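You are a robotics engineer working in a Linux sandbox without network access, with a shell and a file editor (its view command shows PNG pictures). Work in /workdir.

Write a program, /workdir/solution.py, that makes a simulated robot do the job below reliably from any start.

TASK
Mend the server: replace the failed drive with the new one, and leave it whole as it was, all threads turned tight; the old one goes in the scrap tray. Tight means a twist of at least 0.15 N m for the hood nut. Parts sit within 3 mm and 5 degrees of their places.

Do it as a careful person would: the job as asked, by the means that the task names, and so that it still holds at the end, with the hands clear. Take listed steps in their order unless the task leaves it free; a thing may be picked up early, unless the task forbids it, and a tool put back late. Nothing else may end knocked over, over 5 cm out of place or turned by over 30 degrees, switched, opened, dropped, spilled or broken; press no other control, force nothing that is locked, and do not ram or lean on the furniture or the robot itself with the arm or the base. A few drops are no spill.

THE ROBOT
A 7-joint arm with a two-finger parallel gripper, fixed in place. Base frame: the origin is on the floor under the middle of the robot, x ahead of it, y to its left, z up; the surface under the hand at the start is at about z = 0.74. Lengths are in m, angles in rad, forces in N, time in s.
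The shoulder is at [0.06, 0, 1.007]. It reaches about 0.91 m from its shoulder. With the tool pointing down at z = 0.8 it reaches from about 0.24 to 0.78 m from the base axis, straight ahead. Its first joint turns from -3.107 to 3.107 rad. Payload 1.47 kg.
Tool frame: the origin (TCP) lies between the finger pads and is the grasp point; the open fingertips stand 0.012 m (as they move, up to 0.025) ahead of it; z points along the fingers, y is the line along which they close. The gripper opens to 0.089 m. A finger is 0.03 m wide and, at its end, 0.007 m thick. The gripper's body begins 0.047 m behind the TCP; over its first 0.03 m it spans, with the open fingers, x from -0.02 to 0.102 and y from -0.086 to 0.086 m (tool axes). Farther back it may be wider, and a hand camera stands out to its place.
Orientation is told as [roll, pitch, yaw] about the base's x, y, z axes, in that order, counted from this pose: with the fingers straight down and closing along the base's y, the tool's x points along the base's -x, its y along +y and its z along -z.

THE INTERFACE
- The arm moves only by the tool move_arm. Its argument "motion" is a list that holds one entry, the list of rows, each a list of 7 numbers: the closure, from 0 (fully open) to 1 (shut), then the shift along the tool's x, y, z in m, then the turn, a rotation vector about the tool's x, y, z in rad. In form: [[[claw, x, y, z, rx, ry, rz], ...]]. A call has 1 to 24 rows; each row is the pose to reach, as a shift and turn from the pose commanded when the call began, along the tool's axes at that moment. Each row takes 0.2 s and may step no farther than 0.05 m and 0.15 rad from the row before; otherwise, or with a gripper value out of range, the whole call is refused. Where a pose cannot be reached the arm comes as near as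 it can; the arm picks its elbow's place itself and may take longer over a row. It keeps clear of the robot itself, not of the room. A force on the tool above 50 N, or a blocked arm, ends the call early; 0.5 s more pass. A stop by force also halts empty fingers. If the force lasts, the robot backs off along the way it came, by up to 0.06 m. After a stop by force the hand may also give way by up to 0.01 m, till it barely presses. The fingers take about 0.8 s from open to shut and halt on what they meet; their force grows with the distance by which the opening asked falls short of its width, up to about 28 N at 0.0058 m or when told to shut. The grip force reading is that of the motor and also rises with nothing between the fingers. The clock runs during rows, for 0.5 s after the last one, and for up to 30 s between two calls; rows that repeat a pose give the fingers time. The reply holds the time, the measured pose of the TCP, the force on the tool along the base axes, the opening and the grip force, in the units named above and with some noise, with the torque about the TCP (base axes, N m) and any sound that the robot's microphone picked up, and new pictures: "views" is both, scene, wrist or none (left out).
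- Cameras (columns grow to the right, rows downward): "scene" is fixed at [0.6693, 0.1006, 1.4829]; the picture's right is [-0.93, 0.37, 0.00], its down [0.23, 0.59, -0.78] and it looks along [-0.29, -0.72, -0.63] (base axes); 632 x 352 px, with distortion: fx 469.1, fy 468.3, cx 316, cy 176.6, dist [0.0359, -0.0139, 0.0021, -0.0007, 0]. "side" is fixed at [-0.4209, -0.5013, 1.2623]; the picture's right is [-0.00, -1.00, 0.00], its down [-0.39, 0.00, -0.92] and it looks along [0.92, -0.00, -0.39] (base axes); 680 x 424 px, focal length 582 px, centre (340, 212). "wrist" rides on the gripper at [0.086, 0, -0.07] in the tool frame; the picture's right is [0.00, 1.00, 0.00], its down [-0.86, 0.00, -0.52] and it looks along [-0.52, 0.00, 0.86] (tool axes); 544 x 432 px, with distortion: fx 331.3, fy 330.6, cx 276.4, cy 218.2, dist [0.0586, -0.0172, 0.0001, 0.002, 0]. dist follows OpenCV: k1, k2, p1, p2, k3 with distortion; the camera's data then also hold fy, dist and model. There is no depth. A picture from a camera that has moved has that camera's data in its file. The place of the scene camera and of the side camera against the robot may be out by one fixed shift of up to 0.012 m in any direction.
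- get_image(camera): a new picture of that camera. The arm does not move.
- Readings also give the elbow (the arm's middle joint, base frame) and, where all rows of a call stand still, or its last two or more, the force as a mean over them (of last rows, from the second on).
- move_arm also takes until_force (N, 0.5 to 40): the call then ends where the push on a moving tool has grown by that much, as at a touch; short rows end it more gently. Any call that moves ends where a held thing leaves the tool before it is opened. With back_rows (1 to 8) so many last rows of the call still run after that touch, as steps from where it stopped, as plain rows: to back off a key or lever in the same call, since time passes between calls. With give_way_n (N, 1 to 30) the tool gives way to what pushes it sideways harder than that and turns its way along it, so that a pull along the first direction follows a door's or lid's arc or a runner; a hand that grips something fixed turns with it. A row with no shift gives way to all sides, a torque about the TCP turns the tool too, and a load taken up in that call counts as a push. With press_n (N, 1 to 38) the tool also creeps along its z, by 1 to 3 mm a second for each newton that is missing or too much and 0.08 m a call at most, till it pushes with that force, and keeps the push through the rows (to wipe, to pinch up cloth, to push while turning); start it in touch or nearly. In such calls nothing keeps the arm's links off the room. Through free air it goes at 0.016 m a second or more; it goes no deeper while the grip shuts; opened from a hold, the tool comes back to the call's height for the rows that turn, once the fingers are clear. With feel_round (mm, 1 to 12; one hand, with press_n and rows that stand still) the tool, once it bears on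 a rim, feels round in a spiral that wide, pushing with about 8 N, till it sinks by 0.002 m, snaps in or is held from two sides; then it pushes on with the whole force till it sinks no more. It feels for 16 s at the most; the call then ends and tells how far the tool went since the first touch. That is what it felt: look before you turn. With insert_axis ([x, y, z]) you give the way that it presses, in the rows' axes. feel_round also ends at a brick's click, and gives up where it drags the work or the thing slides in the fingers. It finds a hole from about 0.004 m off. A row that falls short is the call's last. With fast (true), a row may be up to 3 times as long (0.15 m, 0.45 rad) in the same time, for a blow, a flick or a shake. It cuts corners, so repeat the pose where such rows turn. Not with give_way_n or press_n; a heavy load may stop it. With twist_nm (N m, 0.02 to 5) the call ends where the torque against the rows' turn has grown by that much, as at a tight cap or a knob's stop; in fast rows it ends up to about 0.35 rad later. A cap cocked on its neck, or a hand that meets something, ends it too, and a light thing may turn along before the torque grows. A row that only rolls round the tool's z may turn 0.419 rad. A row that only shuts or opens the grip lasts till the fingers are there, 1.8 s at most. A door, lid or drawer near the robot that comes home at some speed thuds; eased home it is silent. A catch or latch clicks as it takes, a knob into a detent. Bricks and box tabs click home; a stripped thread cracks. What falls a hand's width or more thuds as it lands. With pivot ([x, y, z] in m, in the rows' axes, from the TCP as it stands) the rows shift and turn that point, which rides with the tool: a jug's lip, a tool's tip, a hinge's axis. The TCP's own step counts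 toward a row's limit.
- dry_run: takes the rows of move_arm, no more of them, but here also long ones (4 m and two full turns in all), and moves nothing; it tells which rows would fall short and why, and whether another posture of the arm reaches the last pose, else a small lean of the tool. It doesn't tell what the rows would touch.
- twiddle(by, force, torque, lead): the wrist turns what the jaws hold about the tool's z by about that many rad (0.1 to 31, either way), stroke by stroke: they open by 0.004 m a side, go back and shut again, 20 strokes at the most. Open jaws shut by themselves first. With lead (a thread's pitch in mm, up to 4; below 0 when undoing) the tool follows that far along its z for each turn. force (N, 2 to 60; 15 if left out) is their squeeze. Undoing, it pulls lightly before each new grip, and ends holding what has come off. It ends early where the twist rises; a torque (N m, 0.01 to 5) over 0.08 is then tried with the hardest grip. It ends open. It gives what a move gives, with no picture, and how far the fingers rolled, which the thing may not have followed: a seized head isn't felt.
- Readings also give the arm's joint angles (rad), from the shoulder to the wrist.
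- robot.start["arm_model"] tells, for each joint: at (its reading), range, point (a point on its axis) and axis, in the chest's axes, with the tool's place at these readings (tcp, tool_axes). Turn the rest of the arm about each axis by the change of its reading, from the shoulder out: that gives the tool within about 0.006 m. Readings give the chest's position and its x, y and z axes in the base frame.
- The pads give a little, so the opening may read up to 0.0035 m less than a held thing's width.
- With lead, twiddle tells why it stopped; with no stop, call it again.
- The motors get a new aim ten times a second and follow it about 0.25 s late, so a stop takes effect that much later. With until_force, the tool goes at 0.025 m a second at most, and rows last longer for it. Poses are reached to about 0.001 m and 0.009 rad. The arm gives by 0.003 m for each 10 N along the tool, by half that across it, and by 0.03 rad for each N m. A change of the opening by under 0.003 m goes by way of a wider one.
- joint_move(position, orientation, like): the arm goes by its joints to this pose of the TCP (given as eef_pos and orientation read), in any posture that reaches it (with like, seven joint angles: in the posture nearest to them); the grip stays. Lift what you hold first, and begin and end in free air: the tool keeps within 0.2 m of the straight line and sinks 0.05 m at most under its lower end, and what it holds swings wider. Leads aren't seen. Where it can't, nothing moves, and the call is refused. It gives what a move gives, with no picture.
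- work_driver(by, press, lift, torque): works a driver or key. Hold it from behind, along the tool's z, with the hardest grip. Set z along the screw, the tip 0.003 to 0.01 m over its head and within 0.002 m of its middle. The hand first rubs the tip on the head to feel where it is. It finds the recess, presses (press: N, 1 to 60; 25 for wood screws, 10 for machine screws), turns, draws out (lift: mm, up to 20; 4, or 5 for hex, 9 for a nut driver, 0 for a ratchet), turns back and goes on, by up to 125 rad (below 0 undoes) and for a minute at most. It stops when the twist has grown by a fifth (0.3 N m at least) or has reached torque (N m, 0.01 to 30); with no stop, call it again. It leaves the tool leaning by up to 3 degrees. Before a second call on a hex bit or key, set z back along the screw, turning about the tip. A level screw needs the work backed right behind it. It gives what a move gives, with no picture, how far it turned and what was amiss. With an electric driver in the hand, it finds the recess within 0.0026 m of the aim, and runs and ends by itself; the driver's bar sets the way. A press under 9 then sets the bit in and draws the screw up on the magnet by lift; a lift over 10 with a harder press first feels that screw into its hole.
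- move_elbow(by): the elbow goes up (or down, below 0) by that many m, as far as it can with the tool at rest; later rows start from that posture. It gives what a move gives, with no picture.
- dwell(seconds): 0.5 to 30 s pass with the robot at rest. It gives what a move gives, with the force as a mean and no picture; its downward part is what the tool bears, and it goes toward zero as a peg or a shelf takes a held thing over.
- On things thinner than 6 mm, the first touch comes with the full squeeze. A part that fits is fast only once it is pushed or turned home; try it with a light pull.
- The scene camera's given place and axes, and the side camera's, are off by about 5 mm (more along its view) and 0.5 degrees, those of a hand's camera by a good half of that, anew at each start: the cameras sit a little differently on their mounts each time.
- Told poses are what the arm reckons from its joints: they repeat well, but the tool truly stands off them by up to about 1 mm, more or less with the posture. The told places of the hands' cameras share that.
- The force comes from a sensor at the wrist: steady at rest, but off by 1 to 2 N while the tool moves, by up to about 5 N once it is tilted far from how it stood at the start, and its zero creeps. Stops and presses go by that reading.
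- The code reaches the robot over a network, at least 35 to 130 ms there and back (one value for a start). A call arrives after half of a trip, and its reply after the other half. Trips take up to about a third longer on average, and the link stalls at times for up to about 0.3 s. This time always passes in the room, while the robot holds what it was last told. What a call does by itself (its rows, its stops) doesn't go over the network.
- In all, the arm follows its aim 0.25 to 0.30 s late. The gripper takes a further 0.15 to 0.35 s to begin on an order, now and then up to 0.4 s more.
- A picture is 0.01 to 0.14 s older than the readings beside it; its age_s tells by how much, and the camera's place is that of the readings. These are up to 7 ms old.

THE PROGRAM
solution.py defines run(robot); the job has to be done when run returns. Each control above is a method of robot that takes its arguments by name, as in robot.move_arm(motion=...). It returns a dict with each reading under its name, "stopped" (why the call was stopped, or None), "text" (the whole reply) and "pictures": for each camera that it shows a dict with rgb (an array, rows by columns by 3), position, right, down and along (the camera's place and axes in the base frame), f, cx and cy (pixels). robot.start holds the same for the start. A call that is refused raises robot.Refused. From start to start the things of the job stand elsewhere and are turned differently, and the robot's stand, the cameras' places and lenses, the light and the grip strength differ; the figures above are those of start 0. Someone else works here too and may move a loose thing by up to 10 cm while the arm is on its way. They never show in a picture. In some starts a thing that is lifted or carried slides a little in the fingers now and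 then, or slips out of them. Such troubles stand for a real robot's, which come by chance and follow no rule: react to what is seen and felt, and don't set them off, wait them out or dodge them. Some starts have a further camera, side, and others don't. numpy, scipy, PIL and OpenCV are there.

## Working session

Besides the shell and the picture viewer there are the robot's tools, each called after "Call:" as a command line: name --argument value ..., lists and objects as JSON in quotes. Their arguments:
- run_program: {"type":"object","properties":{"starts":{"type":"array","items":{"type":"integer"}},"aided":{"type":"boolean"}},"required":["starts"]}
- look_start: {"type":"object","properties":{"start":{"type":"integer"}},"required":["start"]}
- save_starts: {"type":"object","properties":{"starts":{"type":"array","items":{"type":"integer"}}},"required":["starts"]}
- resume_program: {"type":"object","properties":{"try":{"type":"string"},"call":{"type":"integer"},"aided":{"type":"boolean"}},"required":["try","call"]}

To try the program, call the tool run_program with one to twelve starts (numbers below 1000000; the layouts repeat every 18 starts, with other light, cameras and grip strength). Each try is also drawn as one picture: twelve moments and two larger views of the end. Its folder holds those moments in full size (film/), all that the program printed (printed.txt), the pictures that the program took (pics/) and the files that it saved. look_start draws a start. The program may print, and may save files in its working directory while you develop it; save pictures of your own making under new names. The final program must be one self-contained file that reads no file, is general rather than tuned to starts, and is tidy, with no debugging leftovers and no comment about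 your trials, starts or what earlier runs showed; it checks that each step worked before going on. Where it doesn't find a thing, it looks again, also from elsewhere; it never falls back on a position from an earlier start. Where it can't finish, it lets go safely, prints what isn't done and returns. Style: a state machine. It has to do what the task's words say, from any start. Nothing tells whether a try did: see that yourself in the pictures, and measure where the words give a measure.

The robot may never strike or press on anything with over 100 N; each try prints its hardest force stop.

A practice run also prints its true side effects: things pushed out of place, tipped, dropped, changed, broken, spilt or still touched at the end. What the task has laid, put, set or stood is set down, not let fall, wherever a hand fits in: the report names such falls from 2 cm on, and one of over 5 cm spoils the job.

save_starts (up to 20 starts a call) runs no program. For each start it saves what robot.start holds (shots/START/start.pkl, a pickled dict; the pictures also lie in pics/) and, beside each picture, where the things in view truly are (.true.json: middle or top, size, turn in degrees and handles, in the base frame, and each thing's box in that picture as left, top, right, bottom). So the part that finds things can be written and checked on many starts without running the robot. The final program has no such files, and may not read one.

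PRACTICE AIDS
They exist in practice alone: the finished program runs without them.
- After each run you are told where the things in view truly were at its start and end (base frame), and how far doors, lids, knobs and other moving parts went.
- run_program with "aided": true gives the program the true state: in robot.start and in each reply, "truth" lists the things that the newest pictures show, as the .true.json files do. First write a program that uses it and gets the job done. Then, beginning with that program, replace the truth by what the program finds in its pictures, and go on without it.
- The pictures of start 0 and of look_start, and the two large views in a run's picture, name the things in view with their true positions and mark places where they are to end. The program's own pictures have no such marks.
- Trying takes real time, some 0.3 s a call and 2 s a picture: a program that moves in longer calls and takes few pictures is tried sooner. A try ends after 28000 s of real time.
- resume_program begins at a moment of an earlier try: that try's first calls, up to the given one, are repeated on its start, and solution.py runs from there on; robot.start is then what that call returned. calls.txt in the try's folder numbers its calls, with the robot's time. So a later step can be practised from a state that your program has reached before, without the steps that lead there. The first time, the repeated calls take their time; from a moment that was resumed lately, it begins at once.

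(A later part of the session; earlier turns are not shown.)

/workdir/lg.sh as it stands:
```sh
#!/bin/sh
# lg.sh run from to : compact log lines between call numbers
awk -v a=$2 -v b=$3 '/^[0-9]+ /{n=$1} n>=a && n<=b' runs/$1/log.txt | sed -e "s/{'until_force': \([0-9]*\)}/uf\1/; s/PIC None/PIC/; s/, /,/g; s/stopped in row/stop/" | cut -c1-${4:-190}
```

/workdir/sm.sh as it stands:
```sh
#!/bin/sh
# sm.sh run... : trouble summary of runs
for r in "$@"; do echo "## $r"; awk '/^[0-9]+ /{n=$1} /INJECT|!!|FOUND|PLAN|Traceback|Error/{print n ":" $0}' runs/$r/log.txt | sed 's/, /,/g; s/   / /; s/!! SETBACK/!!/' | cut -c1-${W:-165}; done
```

Call:
run_program --starts '[50,51,52,53,54,55,56,57]' --aided true

```text
start 50: the program ran to its end; ended at 398 s after 128 calls; force stops 0; side effects: none; picture: runs/033_start50/film.png
truly, at the start (base frame, m): server hood middle [0.406, -0.406, 0.879], turned -135.0 degrees; drive middle [0.314, -0.554, 0.81], turned -135.0 degrees; hood nut middle [0.363, -0.448, 0.899], turned -135.0 degrees; scrap tray top [0.151, -0.561, 0.752], turned -45.0 degrees; server middle [0.406, -0.406, 0.825], turned -135.0 degrees
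truly, at the end (base frame, m): server hood middle [0.406, -0.406, 0.879], turned -135.0 degrees; drive middle [0.314, -0.554, 0.81], turned -135.0 degrees; hood nut middle [0.229, -0.441, 0.757], turned 165.0 degrees; scrap tray top [0.151, -0.561, 0.752], turned -45.0 degrees; server middle [0.406, -0.406, 0.825], turned -135.0 degrees; brown work board middle [0.392, -0.392, 0.761], turned -135.0 degrees; scrap tray middle [0.151, -0.561, 0.762], turned -45.0 degrees; leaflet middle [0.595, -0.641, 0.873], turned -141.0 degrees
Trying to lift the hood off: the hood has moved
Trying to lift the hood off: the hood has moved
Trying to lift the hood off: the hood has moved
Trying to lift the hood off: the hood has moved
Trying to lift the hood off: the hood has moved
Trying to lift the hood off: the hood has moved
Trying to lift the hood off: the hood has moved
Trying to lift the hood off: the hood has moved
Trying to lift the hood off: the hood has moved
Trying to lift the hood off: the hood has moved
Not done: lift the hood off; put the hood aside; pull the failed drive; lay it in the scrap tray; fetch the new drive; put it in the empty bay; press the drives home; fetch the hood; put the hood back on; fetch the nut; set it on the stud; screw it down; turn it tight

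start 51: the program ran to its end; ended at 529 s after 189 calls; force stops 0; side effects: none; picture: runs/033_start51/film.png
truly, at the start (base frame, m): server hood middle [0.477, -0.406, 0.879], turned -135.0 degrees; drive middle [0.385, -0.554, 0.81], turned -135.0 degrees; hood nut middle [0.434, -0.448, 0.899], turned -135.0 degrees; scrap tray top [0.222, -0.561, 0.752], turned -45.0 degrees
truly, at the end (base frame, m): server hood middle [0.618, -0.237, 0.779], turned -135.0 degrees; drive middle [0.519, -0.364, 0.822], turned -135.0 degrees; drive middle [0.499, -0.384, 0.822], turned -135.0 degrees; drive middle [0.478, -0.405, 0.822], turned -135.0 degrees; drive middle [0.458, -0.425, 0.822], turned -135.0 degrees; hood nut middle [0.299, -0.443, 0.757], turned 166.0 degrees; failed drive middle [0.222, -0.564, 0.76], turned 125.0 degrees; scrap tray top [0.222, -0.562, 0.752], turned -45.0 degrees; server middle [0.477, -0.406, 0.825], turned -135.0 degrees; brown work board middle [0.462, -0.392, 0.761], turned -135.0 degrees; scrap tray middle [0.222, -0.562, 0.762], turned -45.0 degrees; leaflet middle [0.648, -0.688, 0.873], turned -138.0 degrees
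Trying to lift the hood off: the part isn't in the fingers
Trying to fetch the new drive: the part isn't in the fingers
REACHED fetch_hood

start 52: the program ran to its end; ended at 362 s after 109 calls; force stops 0; side effects: none; picture: runs/033_start52/film.png
truly, at the start (base frame, m): server hood middle [0.406, -0.335, 0.879], turned -135.0 degrees; drive middle [0.314, -0.484, 0.81], turned -135.0 degrees; hood nut middle [0.363, -0.378, 0.899], turned -135.0 degrees; scrap tray top [0.151, -0.491, 0.752], turned -45.0 degrees; server middle [0.406, -0.335, 0.825], turned -135.0 degrees; brown work board middle [0.392, -0.321, 0.761], turned -135.0 degrees
truly, at the end (base frame, m): server hood middle [0.406, -0.335, 0.879], turned -135.0 degrees; drive middle [0.314, -0.484, 0.81], turned -135.0 degrees; hood nut middle [0.169, -0.391, 0.761], turned 31.0 degrees; scrap tray top [0.151, -0.491, 0.752], turned -45.0 degrees; server middle [0.406, -0.335, 0.825], turned -135.0 degrees; scrap tray middle [0.151, -0.491, 0.762], turned -45.0 degrees; brown work board middle [0.392, -0.321, 0.761], turned -135.0 degrees
Trying to put the nut aside: the part isn't in the fingers
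Trying to unscrew the hood nut: the nut lies awkwardly
Trying to lift a part that lies awkwardly: there is no room to grip the nut
Trying to unscrew the hood nut: the nut lies awkwardly
Trying to lift a part that lies awkwardly: there is no room to grip the nut
Trying to unscrew the hood nut: the nut lies awkwardly
Trying to lift a part that lies awkwardly: there is no room to grip the nut
Trying to unscrew the hood nut: the nut lies awkwardly
Trying to lift a part that lies awkwardly: there is no room to grip the nut
Trying to unscrew the hood nut: the nut lies awkwardly
Trying to lift a part that lies awkwardly: there is no room to grip the nut
Not done: unscrew the hood nut; put the nut aside; lift the hood off; put the hood aside; pull the failed drive; lay it in the scrap tray; fetch the new drive; put it in the empty bay; press the drives home; fetch the hood; put the hood back on; fetch the nut; set it on the stud; screw it down; turn it tight

start 53: the program ran to its end; ended at 470 s after 172 calls; force stops 0; side effects: none; picture: runs/033_start53/film.png
truly, at the start (base frame, m): server hood middle [0.335, -0.406, 0.879], turned -135.0 degrees; drive middle [0.243, -0.554, 0.81], turned -135.0 degrees; hood nut middle [0.293, -0.448, 0.899], turned -135.0 degrees; scrap tray top [0.08, -0.561, 0.752], turned -45.0 degrees; server middle [0.335, -0.406, 0.825], turned -135.0 degrees; brown work board middle [0.321, -0.392, 0.761], turned -135.0 degrees
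truly, at the end (base frame, m): server hood middle [0.477, -0.237, 0.779], turned -135.0 degrees; drive middle [0.378, -0.364, 0.822], turned -135.0 degrees; drive middle [0.357, -0.384, 0.822], turned -135.0 degrees; drive middle [0.337, -0.405, 0.822], turned -135.0 degrees; drive middle [0.316, -0.425, 0.822], turned -135.0 degrees; hood nut middle [0.159, -0.441, 0.757], turned 165.0 degrees; failed drive middle [0.082, -0.563, 0.76], turned 145.0 degrees; scrap tray top [0.081, -0.561, 0.752], turned -45.0 degrees; server middle [0.335, -0.406, 0.825], turned -135.0 degrees; brown work board middle [0.321, -0.392, 0.761], turned -135.0 degrees; scrap tray middle [0.081, -0.561, 0.762], turned -45.0 degrees; leaflet middle [0.602, -0.602, 0.873], turned -140.0 degrees
Trying to put it in the empty bay: the drive has slid in the fingers and needs a new grip
REACHED fetch_hood

start 54: the program ran to its end; ended at 469 s after 169 calls; force stops 0; side effects: none; picture: runs/033_start54/film.png
truly, at the start (base frame, m): server hood middle [0.406, -0.477, 0.879], turned -135.0 degrees; drive middle [0.314, -0.625, 0.81], turned -135.0 degrees; hood nut middle [0.363, -0.519, 0.899], turned -135.0 degrees; scrap tray top [0.257, -0.699, 0.752], turned 144.0 degrees
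truly, at the end (base frame, m): server hood middle [0.548, -0.307, 0.779], turned -135.0 degrees; drive middle [0.448, -0.434, 0.822], turned -135.0 degrees; drive middle [0.428, -0.455, 0.822], turned -135.0 degrees; drive middle [0.407, -0.475, 0.822], turned -135.0 degrees; drive middle [0.387, -0.496, 0.822], turned -135.0 degrees; hood nut middle [0.24, -0.494, 0.757], turned 174.0 degrees; failed drive middle [0.258, -0.701, 0.76], turned 149.0 degrees; scrap tray top [0.257, -0.699, 0.752], turned 144.0 degrees; server middle [0.406, -0.477, 0.825], turned -135.0 degrees; brown work board middle [0.392, -0.463, 0.761], turned -135.0 degrees; scrap tray middle [0.257, -0.699, 0.762], turned 144.0 degrees; leaflet middle [0.692, -0.631, 0.873], turned -142.0 degrees
Trying to put the nut aside: the part isn't in the fingers
Trying to put it in the empty bay: the drive has slid in the fingers and needs a new grip
REACHED fetch_hood

start 55: the program ran to its end; ended at 570 s after 194 calls; force stops 0; side effects: none; picture: runs/033_start55/film.png
truly, at the start (base frame, m): server hood middle [0.441, -0.512, 0.879], turned -135.0 degrees; drive middle [0.349, -0.661, 0.81], turned -135.0 degrees; hood nut middle [0.399, -0.554, 0.899], turned -135.0 degrees; scrap tray top [0.187, -0.668, 0.752], turned -45.0 degrees; server middle [0.441, -0.512, 0.825], turned -135.0 degrees
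truly, at the end (base frame, m): server hood middle [0.583, -0.342, 0.779], turned -135.0 degrees; drive middle [0.484, -0.47, 0.822], turned -135.0 degrees; drive middle [0.463, -0.49, 0.822], turned -135.0 degrees; drive middle [0.315, -0.463, 0.81], turned -165.0 degrees; drive middle [0.422, -0.531, 0.822], turned -135.0 degrees; hood nut middle [0.264, -0.55, 0.757], turned 165.0 degrees; failed drive middle [0.187, -0.671, 0.76], turned 116.0 degrees; scrap tray top [0.187, -0.668, 0.752], turned -45.0 degrees; server middle [0.441, -0.512, 0.825], turned -135.0 degrees; scrap tray middle [0.187, -0.668, 0.762], turned -45.0 degrees
Trying to put it in the empty bay: the drive has slid in the fingers and needs a new grip
Trying to fetch the new drive: the new drive lies awkwardly
Trying to lift a part that lies awkwardly: there is no room to grip the new drive
Trying to fetch the new drive: the new drive has moved
Trying to fetch the new drive: the new drive lies awkwardly
Trying to lift a part that lies awkwardly: there is no room to grip the new drive
Trying to fetch the new drive: the new drive has moved
Trying to fetch the new drive: the new drive lies awkwardly
Trying to lift a part that lies awkwardly: there is no room to grip the new drive
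Trying to fetch the new drive: the new drive has moved
Trying to fetch the new drive: the new drive lies awkwardly
Trying to lift a part that lies awkwardly: there is no room to grip the new drive
Trying to fetch the new drive: the new drive has moved
Trying to fetch the new drive: the new drive lies awkwardly
Trying to lift a part that lies awkwardly: there is no room to grip the new drive
Not done: fetch the new drive; put it in the empty bay; press the drives home; fetch the hood; put the hood back on; fetch the nut; set it on the stud; screw it down; turn it tight

start 56: the program ran to its end; ended at 509 s after 190 calls; force stops 0; side effects: none; picture: runs/033_start56/film.png
truly, at the start (base frame, m): server hood middle [0.3, -0.441, 0.879], turned -135.0 degrees; drive middle [0.208, -0.59, 0.81], turned -135.0 degrees; hood nut middle [0.257, -0.484, 0.899], turned -135.0 degrees; scrap tray top [0.045, -0.597, 0.752], turned -45.0 degrees; scrap tray middle [0.045, -0.597, 0.762], turned -45.0 degrees; server middle [0.3, -0.441, 0.825], turned -135.0 degrees; brown work board middle [0.286, -0.427, 0.761], turned -135.0 degrees
truly, at the end (base frame, m): server hood middle [0.442, -0.272, 0.779], turned -135.0 degrees; drive middle [0.342, -0.399, 0.822], turned -135.0 degrees; drive middle [0.322, -0.419, 0.822], turned -135.0 degrees; drive middle [0.301, -0.44, 0.822], turned -135.0 degrees; drive middle [0.281, -0.46, 0.822], turned -135.0 degrees; hood nut middle [0.123, -0.477, 0.757], turned 164.0 degrees; failed drive middle [0.046, -0.597, 0.76], turned 157.0 degrees; scrap tray top [0.045, -0.597, 0.752], turned -45.0 degrees; server middle [0.3, -0.441, 0.825], turned -135.0 degrees; brown work board middle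 [0.286, -0.427, 0.761], turned -135.0 degrees; leaflet middle [0.572, -0.561, 0.873], turned -136.0 degrees; scrap tray middle [0.045, -0.597, 0.762], turned -45.0 degrees
Trying to fetch the new drive: the part isn't in the fingers
Trying to fetch the new drive: the part isn't in the fingers
REACHED fetch_hood

start 57: the program ran to its end; ended at 451 s after 146 calls; force stops 0; side effects: none; picture: runs/033_start57/film.png
truly, at the start (base frame, m): server hood middle [0.441, -0.512, 0.879], turned -135.0 degrees; drive middle [0.349, -0.66, 0.81], turned -135.0 degrees; hood nut middle [0.399, -0.554, 0.899], turned -135.0 degrees; scrap tray top [0.187, -0.668, 0.752], turned -45.0 degrees; server middle [0.441, -0.512, 0.825], turned -135.0 degrees
truly, at the end (base frame, m): server hood middle [0.584, -0.343, 0.779], turned -135.0 degrees; drive middle [0.484, -0.469, 0.822], turned -135.0 degrees; drive middle [0.463, -0.49, 0.822], turned -135.0 degrees; drive middle [0.443, -0.511, 0.822], turned -135.0 degrees; drive middle [0.422, -0.531, 0.822], turned -135.0 degrees; hood nut middle [0.265, -0.547, 0.757], turned 164.0 degrees; failed drive middle [0.189, -0.669, 0.76], turned 157.0 degrees; scrap tray top [0.187, -0.668, 0.752], turned -45.0 degrees; server middle [0.441, -0.512, 0.825], turned -135.0 degrees; brown work board middle [0.427, -0.498, 0.761], turned -135.0 degrees; scrap tray middle [0.187, -0.668, 0.762], turned -45.0 degrees; leaflet middle [0.714, -0.682, 0.873], turned -136.0 degrees
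Trying to put it in the empty bay: the part isn't in the fingers
REACHED fetch_hood
```

```bash
cd /workdir; awk '/== lift_hood/{p=1} p && /see|take/' runs/033_start50/log.txt | cut -c1-110 | head -6; grep mount runs/033_start50/log.txt; W=140 ./sm.sh 033_start52 | head -5; W=140 ./sm.sh 033_start55 | head -8;  W=140 ./sm.sh 033_start51 033_start54 033_start56 033_start57; ./lg.sh 033_start52 36 41 170 | grep -v PIC; awk '/INJECT/{p=1} p && /see|take|held/' runs/033_start55/log.txt | cut -c1-130 | head -9
```

```text
   see hood 0.97 [-0.2, -0.2, 0.0, 0.0, 0.0, -0.0] other 0.76
   see hood 0.70 [92.3, -0.1, 0.4, 0.0, 0.0, -0.1] other 0.69
   see hood 0.92 [0.2, 0.5, 0.4, 0.0, 0.0, -0.2] other 0.74
   see hood 0.97 [-0.0, -0.1, 0.5, 0.0, 0.0, -0.0] other 0.95
   see hood 0.68 [92.1, 0.0, 0.3, 0.0, 0.0, -0.1] other 0.68
   see hood 0.92 [-0.1, 0.2, 0.2, 0.0, 0.0, -0.1] other 0.99
   mount [-4.0, 0.6, 4.0, -0.0, 0.0, 0.1] server [405.6, -405.4, 889.0, 0.0, 0.0, -135.2] miss 0.09
## 033_start52
36:!! park_nut the part isn't in the fingers
48: FOUND nut 0.74 tilt 97 yaw -103 [207,-129,-128] ('err',[-1,0,1],'true tilt',90)
50:!! unscrew_nut the nut lies awkwardly
52: PLAN 108 [] 7s
## 033_start55
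103: INJECT slide 0.0081
123:!! insert_new_drive the drive has slid in the fingers and needs a new grip
123:!! fetch_new_drive the new drive lies awkwardly
125: PLAN 118 [] 10s
125:!! lift_awkward_part there is no room to grip the new drive
136: FOUND new drive 0.69 tilt 0 yaw -29 [55,-124,-80] ('err',[0,-1,0],'true tilt',0)
140:!! fetch_new_drive the new drive has moved
## 033_start51
59:!! lift_hood the part isn't in the fingers
70: FOUND hood 1.00 tilt 0 yaw 0 [1,0,-10] ('err',[0,-1,1],'true tilt',0)
131: INJECT ('new drive','out') 0.158 [169.6,39.8,138.9,-0.1,0.1,0.3]
133:!! fetch_new_drive the part isn't in the fingers
144: FOUND new drive 0.83 tilt 0 yaw 0 [170,39,-80] ('err',[0,0,0],'true tilt',0)
## 033_start54
35:!! park_nut the part isn't in the fingers
47: FOUND nut 0.89 tilt 0 yaw -30 [130,-105,-133] ('err',[0,0,0],'true tilt',0)
104: INJECT slide 0.0117
124:!! insert_new_drive the drive has slid in the fingers and needs a new grip
## 033_start56
110: INJECT ('new drive','out') 0.167 [170.2,40.2,154.8,0.0,-0.0,0.0]
112:!! fetch_new_drive the part isn't in the fingers
125: FOUND new drive 0.74 tilt 0 yaw 0 [170,40,-80] ('err',[0,0,-1],'true tilt',0)
137:!! fetch_new_drive the part isn't in the fingers
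148: FOUND new drive 0.76 tilt 8 yaw 0 [166,35,-65] ('err',[0,0,-1],'true tilt',7)
## 033_start57
110: INJECT ('new drive','out') 0.39 [-2.0,0.0,116.0,0.0,0.0,0.0]
112:!! insert_new_drive the part isn't in the fingers
123: FOUND new drive 0.65 tilt 0 yaw 0 [-1,0,-66] ('err',[0,1,0],'true tilt',0)
36 move 24  240.7 [0.2398,-0.3714,0.9566] [-0.003,0.003,1.592] F [0.0,-0.1,-0.7] w 0.0 J [-0.8,-0.2,-0.3,0.5] heard: thud; stop 24: the held thing left the tool; the comm
!! SETBACK park_nut the part isn't in the fingers
37 move 2  242.3 [0.2398,-0.3714,0.9566] [-0.003,0.003,1.592] F [0.07,0.05,-0.42] w 0.04 J [-0.8,-0.2,-0.3,0.5] 
== unscrew_nut
38 move 2  244.1 [0.2398,-0.3714,0.9566] [-0.003,0.003,1.592] F [0.06,0.1,-0.44] w 0.0884 J [-0.8,-0.2,-0.3,0.5] 
39 move 7  246.2 [0.2397,-0.3708,1.0648] [-0.003,0.003,1.592] F [0.2,0.1,-0.4] w 0.0884 J [-0.8,-0.2,-0.3,0.5] 
40 move 8  248.4 [0.274,-0.3449,1.0815] [0.003,0.203,2.351] F [-0.2,-0.1,-0.5] w 0.0884 J [-0.6,-0.4,-0.3,-0.1] 
   take new drive [169.8, 39.2, -17.6, 0.0, 0.0, 0.1] w 0.01 off [-0.3, 0.1, 0.2, 0.2, 0.2, 0.4]
   held new drive 0.70 [120.0, -0.7, 153.5, 0.1, -0.2, 0.1] slip [-0.3, -0.5, -8.4, 0.1, -0.1, 0.2]
   held new drive 0.94 [54.3, -125.3, 163.2, 0.3, -0.1, -29.8] slip [-0.1, -0.6, -8.4, 0.0, -0.2, 0.2]
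   held new drive 0.82 [54.7, -124.4, -17.3, -0.2, 0.1, -29.8] slip [-0.2, -0.5, -8.3, 0.1, -0.3, 0.2]
   see new drive 1.00 [21.6, 7.2, -18.0, 0.0, 0.0, -0.1] other 0.85
   see new drive 1.00 [21.7, 7.3, -18.0, 0.0, 0.0, -0.1] other 0.94
   see new drive 1.00 [22.3, 8.2, -16.8, 0.5, 0.3, -0.4] other 0.91
   see new drive 0.95 [21.8, 8.4, -18.0, 0.0, 0.0, -0.1] other 0.94
   see new drive 1.00 [21.9, 7.2, -17.7, 0.0, 0.0, -0.1] other 0.93
```

```bash
cd /workdir; wc src/*.py; cat build.sh; sed -n 1,330p src/a_vision.py
```

```text
  837  4867 37916 src/a_vision.py
  805  3946 37815 src/b_job.py
   80   678  5254 src/z_debug.py
 1722  9491 80985 total
#!/bin/sh
cd /workdir
if [ "$1" = final ]; then cat src/a_vision.py src/b_job.py > solution.py; else cat src/a_vision.py src/b_job.py src/z_debug.py $1 > solution.py; fi
python -m py_compile solution.py && wc -l solution.py
"""Swaps the failed drive of a server for the new one.

A thing is found by matching a model of its edges to a picture. Each model has its origin in
the middle of the thing's top, with z up. The server's frame is that of its seated hood: x runs
along it toward the nut and y from its front to its back. Lengths are in m, angles in rad.
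"""
import math
from collections import Counter, namedtuple
from dataclasses import dataclass
from enum import IntEnum
from functools import cache, cached_property, partial
from itertools import islice, product

import cv2
import numpy as np
from scipy.ndimage import distance_transform_edt, gaussian_filter1d, maximum_filter, minimum_filter
from scipy.spatial.transform import Rotation

UP = np.array([0.0, 0.0, 1.0])
RED, GREEN, BLUE = np.eye(3)
GREY = np.ones(3) / 3
YAWS = [k * math.pi / 6 for k in sorted(range(-5, 7), key=abs)]
CELL = 0.005

# The robot
FINGERS_DOWN = np.diag([-1.0, 1.0, -1.0])
SHOULDER = np.array([0.06, 0.0, 1.007])
WRIST = (0, 0, -0.247)
REACH = 0.71  # from the shoulder to the wrist
FULL_OPENING = 0.089
PADS = (0, 0, 0.015)  # the point of the tool about which a held thing swings
FACING = -math.pi / 2  # the hand's yaw against the server's, with the camera on the far side
TABLE_HEIGHT = 0.74

# The parts
BOARD_THICKNESS = 0.008
SERVER_HALF = (0.082, 0.052)
SERVER_HEIGHT = 0.142
HOOD_HEIGHT = 0.042
HANDLE_X = -0.004
STUD_X, STUD_HEIGHT = 0.06, 0.0128
NUT_RADIUS, NUT_HEIGHT, THREAD_LENGTH = 0.0126, 0.018, 0.006
KNURL_HEIGHT, BOSS_RADIUS = 0.0128, 0.008
BAYS_X = np.array([-0.06, -0.031, -0.002, 0.027])
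TAB_LEVEL, DECK_LEVEL = -0.006, -0.038
DRIVE_LENGTH = 0.124
TRAY_HALF, TRAY_HEIGHT, TRAY_WALL = (0.058, 0.078), 0.028, 0.004
STAND_HEIGHT = 0.034


# ---------------------------------------------------------------- geometry

def rot(vector):
    return Rotation.from_rotvec(vector).as_matrix()


def unit(v):
    return v / np.maximum(np.linalg.norm(v, axis=-1, keepdims=True), 1e-12)


def wrap(angle):
    return (angle + math.pi) % math.tau - math.pi


def first(row):
    return row[0]


def azimuth(point):
    return math.atan2(point[1], point[0])


class Pose:
    """A place and a turn. Calling it maps points out of its frame, @ chains two poses."""

    def __init__(self, p, R=np.eye(3)):
        self.p, self.R = np.array(p, float), np.array(R, float)

    def __call__(self, points):
        return np.asarray(points, float) @ self.R.T + self.p

    def __matmul__(self, other):
        return Pose(self(other.p), self.R @ other.R)

    def inverse(self):
        return Pose(-self.R.T @ self.p, self.R.T)

    def nudged(self, d):
        return self @ Pose(d[:3], rot(d[3:]))

    def nudge_to(self, other):
        step = self.inverse() @ other
        return np.r_[step.p, Rotation.from_matrix(step.R).as_rotvec()]

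    def raised(self, height):
        return Pose(self.p + UP * height, self.R)

    def at_height(self, z):
        return self.raised(z - self.p[2])

    def upright(self):
        return at(*self.p, self.yaw)

    @property
    def yaw(self):
        return math.atan2(-self.R[0, 1], self.R[1, 1])


def at(x, y, z, yaw=0.0):
    """An upright pose."""
    return Pose((x, y, z), rot(UP * yaw))


def is_upright(pose):
    return pose.R[2, 2] > math.cos(0.01)


def hand(p, yaw, tilt=0.0):
    """A pose of the tool with the fingers down. A tilt above 0 raises the camera's side."""
    return Pose(p, rot(UP * yaw) @ rot((0, tilt, 0)) @ FINGERS_DOWN)


def fingertip(opening):
    """How far the fingertips stand ahead of the TCP; they move on an arc."""
    return math.sqrt(0.055 ** 2 - (opening / 2 - 0.009) ** 2) - 0.03


def corner_at(corner, yaw, tilt, width):
    """The tool's pose that has the lower corner of the tilted fingertips at a point."""
    turn = hand((0, 0, 0), yaw, tilt)
    return Pose(corner - turn((-0.015 * np.sign(tilt), 0, fingertip(width))), turn.R)


def backed_off(tool, distance):
    """The tool drawn back as nearly upward as a thing between its fingers allows."""
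    closing = tool.R[:, 1]
    return Pose(tool.p + distance * unit(UP - closing[2] * closing), tool.R)


def within_reach(tool):
    """The tool drawn in on its level, as far as the arm's length asks."""
    x, y, z = tool(WRIST) - SHOULDER
    excess = math.hypot(x, y) - math.sqrt(max(REACH ** 2 - z ** 2, 0))
    return Pose(tool.p - max(excess, 0) * unit(np.array([x, y, 0])), tool.R)


def grid(half_x, half_y, z=0.0, spacing=0.01):
    xs, ys = (np.linspace(-h, h, 2 * math.ceil(h / spacing) + 1) for h in (half_x, half_y))
    return np.stack(np.broadcast_arrays(*np.meshgrid(xs, ys), z), -1)


def block(half_x, half_y, top, bottom, x=0.0, y=0.0):
    """A box as its centre and its half sizes."""
    return np.array([(x, y, (top + bottom) / 2), (half_x, half_y, abs(top - bottom) / 2)])


def walls(half, top, bottom, thickness):
    x, y = np.array(half) - thickness / 2
    return [wall for side in (-1, 1)
            for wall in (block(thickness / 2, half[1], top, bottom, x=side * x),
                         block(half[0], thickness / 2, top, bottom, y=side * y))]


def points_in(blocks):
    return np.vstack([(centre + grid(half[0], half[1], z)).reshape(-1, 3)
                      for centre, half in blocks
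                      for z in np.linspace(-half[2], half[2], math.ceil(half[2] / 0.005) + 1)])


def gaps(points, blocks):
    """How far each point is outside the nearest of the blocks."""
    return np.min([(np.abs(points - centre) - half).max(-1) for centre, half in blocks], 0)


def hidden(eye, points, blocks):
    """Which points any of the blocks hides from the eye."""
    rays = points - eye
    rays = np.where(np.abs(rays) < 1e-9, 1e-9, rays)
    ends = np.array([[(centre + side * half - eye) / rays for centre, half in blocks]
                     for side in (-1, 1)])
    near, far = ends.min(0).max(-1), ends.max(0).min(-1)
    return ((near < far) & (near < 0.99) & (far > 0)).any(0)


# ---------------------------------------------------------------- shapes

HOOD_SHELL = block(*SERVER_HALF, 0, -HOOD_HEIGHT)
HANDLE = block(0.025, 0.007, 0.022, 0, HANDLE_X)
HOOD_BLOCKS = [block(*SERVER_HALF, 0, -0.002), HANDLE, *walls(SERVER_HALF, 0, -HOOD_HEIGHT, 0.002)]
NUT_BLOCK = block(NUT_RADIUS, NUT_RADIUS, 0, -NUT_HEIGHT)
TAB = block(0.005, 0.01665, 0, -0.02, y=0.00335)
WHITE_TIP = block(0.0049, 0.0033, 0, -0.02, y=-0.0166)
CASE = block(0.0085, 0.038, -0.02, -0.12)
LABELS = block(0.0085, 0.0341, -0.025, -0.114)
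DRIVE_BLOCKS = [TAB, WHITE_TIP, CASE, block(0.006, 0.03, -0.12, -DRIVE_LENGTH)]
STAND_BLOCKS = walls((0.015, 0.045), STAND_HEIGHT - DRIVE_LENGTH, -DRIVE_LENGTH, 0.005)
TRAY_BLOCKS = [block(*TRAY_HALF, TRAY_WALL - TRAY_HEIGHT, -TRAY_HEIGHT),
               *walls(TRAY_HALF, 0, -TRAY_HEIGHT, TRAY_WALL)]
BENCH_BLOCKS = [block(0.42, 0.178, -SERVER_HEIGHT, -0.3, y=-0.02),
                block(0.7, 0.4, -SERVER_HEIGHT - BOARD_THICKNESS, -0.3)]
SERVER_BLOCKS = [*walls(SERVER_HALF, -HOOD_HEIGHT - 0.002, -SERVER_HEIGHT, 0.012),
                 block(0.021, 0.048, DECK_LEVEL, -SERVER_HEIGHT, 0.058),
                 block(0.006, 0.006, -0.004, DECK_LEVEL, STUD_X),
                 block(0.002, 0.002, STUD_HEIGHT, -0.004, STUD_X)]
LEAFLET = Pose((0, 0.175, -0.15), rot((-0.6, 0, 0)))  # it leans back behind the board
LEAFLET_BLOCK = block(0.35, 0.1, 0.33, 0, y=0.1)
OFF_THE_TABLE = block(0.7, 0.2, -0.15, -0.155, y=-0.44)


def finger_blocks(opening):
    y, z = opening / 2, fingertip(opening)
    return [part for side in (-1, 1)
            for part in (block(0.015, 0.004, z, z - 0.01, y=side * (y + 0.004)),
                         block(0.015, 0.007, z - 0.01, z - 0.022, y=side * (y + 0.007)),
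                         block(0.017, 0.012, z - 0.022, z - 0.08, y=side * (y + 0.02)))]


@cache
def hand_points(opening):
    """Points in the fingers, and points in the gripper's body, the wrist and the camera."""
    body = [block(0.02, 0.05 + 0.4 * opening, -0.047, -0.08),
            block(0.05, 0.05, -0.08, -0.25, -0.008), block(0.02, 0.016, -0.062, -0.1, 0.085)]
    points = points_in(body)
    return points_in(finger_blocks(opening)), points[gaps(points, body) > -0.001]


# ---------------------------------------------------------------- edges
# A model gives the edges that show from an eye at a point of its frame, as rows of: a point,
# the edge's direction, the side that is brighter, and the mix of colours in which it is.

NO_EDGES = np.zeros((0, 12))


def line(a, b, bright, colour):
    a, b = np.array(a, float), np.array(b, float)
    n = max(4, int(np.linalg.norm(b - a) / 0.002))
    shares = np.arange(1, n + 1)[:, None] / (n + 1)
    return np.c_[a + shares * (b - a), np.tile([*unit(b - a), *bright, *colour], (n, 1))]


def circle(centre, radius, colour):
    angles = np.linspace(0, math.tau, 48, endpoint=False)
    out = np.c_[np.cos(angles), np.sin(angles), 0 * angles]
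    return np.c_[centre + radius * out, np.cross(UP, out), -out, np.tile(colour, (48, 1))]


def face(eye, box, colour, axis=None):
    """The rim of a box's face: the one across an axis, or else the one most toward the eye."""
    centre, half = box
    k = np.abs(eye - centre).argmax() if axis is None else axis
    middle = centre + np.sign(eye - centre) * half * np.eye(3)[k]
    u, v = np.delete(np.diag(half), k, 0)
    return np.vstack([line(middle + out - along, middle + out + along, -unit(out), colour)
                      for out, along in ((u, v), (-u, v), (v, u), (-v, u))])


def outline(eye, box, colour, crease=None):
    """The outline of a box, and the creases round its top."""
    (centre, half), axes, edges = box, np.eye(3), [NO_EDGES]
    for k, i, j in ((0, 1, 2), (1, 0, 2), (2, 0, 1)):
        for si, sj in ((1, 1), (-1, 1), (1, -1), (-1, -1)):
            middle = centre + si * half[i] * axes[i] + sj * half[j] * axes[j]
            ends = middle - half[k] * axes[k], middle + half[k] * axes[k]
            sees_i, sees_j = si * (eye - middle)[i] > 0, sj * (eye - middle)[j] > 0
            if sees_i != sees_j:
                edges.append(line(*ends, -si * axes[i] - sj * axes[j], colour))
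            elif sees_i and crease is not None and j == 2 and sj > 0:
                edges.append(line(*ends, -si * axes[i], crease))
    return np.vstack(edges)


def drum(eye, radius, top, bottom, colour, crease=None):
    """The outline of an upright cylinder, and the crease round its top."""
    edges = []
    for z, side in ((top, 1), (bottom, -1)):
        rim = circle((0, 0, z), radius, colour)
        sees_wall = (rim[:, 6:9] * (eye - rim[:, :3])).sum(1) < 0
        sees_end = side * (eye[2] - z) > 0
        if sees_end and side > 0 and crease is not None:
            edges.append(circle((0, 0, z), radius, crease)[sees_wall])
        rim[:, 8] = -side
        edges.append(rim[sees_wall != sees_end])
    if math.hypot(*eye[:2]) > radius:
        for side in (-1, 1):
            out = rot(UP * (azimuth(eye) + side * math.acos(radius / math.hypot(*eye[:2]))))[:, 0]
            edges.append(line(radius * out + UP * top, radius * out + UP * bottom, -out, colour))
    return np.vstack(edges)


def finger_edges(opening):
    z, y, edges = fingertip(opening) - 0.0011, opening / 2, []
    for side in (-1, 1):
        tip = [(0.015, side * (y + dy), z) for dy in (0.003, 0.0065)]
        flank = [(0.015, side * (y + 0.0075), z - dz) for dz in (0.001, 0.013)]
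        edges += [line(*tip, (0, 0, 1), GREY), line(*flank, (0, side, 0), GREY)]
    return np.vstack(edges)


def hood_top(eye):
    return face(eye, HOOD_SHELL, BLUE, 2)


def hood(eye):
    hole = circle((STUD_X, 0, 0), 0.0034, -BLUE)
    return np.vstack([face(eye, HOOD_SHELL, BLUE), hole if eye[2] > 0.03 else NO_EDGES])


def nut(eye):
    def clear_of(edges, radius, top, bottom):
        rays = edges[:, :3] + np.linspace(-0.03, 0.03, 61)[:, None, None] * unit(edges[:, :3] - eye)
        inside = (np.hypot(rays[..., 0], rays[..., 1]) < radius) & (rays[..., 2] < top - 0.0002)
        return edges[~(inside & (rays[..., 2] > bottom + 0.0002)).any(0)]

    knurl, boss = (NUT_RADIUS, 0, -KNURL_HEIGHT), (BOSS_RADIUS, -KNURL_HEIGHT, -NUT_HEIGHT)
    hole = circle((0, 0, 0 if eye[2] > 0 else -NUT_HEIGHT), 0.0032, -BLUE)
    return np.vstack([clear_of(drum(eye, *knurl, BLUE - RED, RED), *boss),
                      clear_of(drum(eye, *boss, BLUE - RED), *knurl),
                      hole if abs(unit(eye)[2]) > 0.6 else NO_EDGES])


def tab(colour, eye):
    edges = outline(eye, TAB, colour)
    return np.vstack([edges[edges[:, 1] > -0.0132], face(eye, WHITE_TIP, BLUE)])


def drive(colour, eye):
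    case, knob = outline(eye, CASE, -RED, BLUE), tab(colour, eye)
    label = face(eye, LABELS, GREY, 0) if abs(unit(eye - LABELS[0])[0]) > 0.35 else NO_EDGES
    return np.vstack([case[~hidden(eye, case[:, :3], [TAB, WHITE_TIP])], label,
                      knob[~hidden(eye, knob[:, :3], [CASE])]])
```

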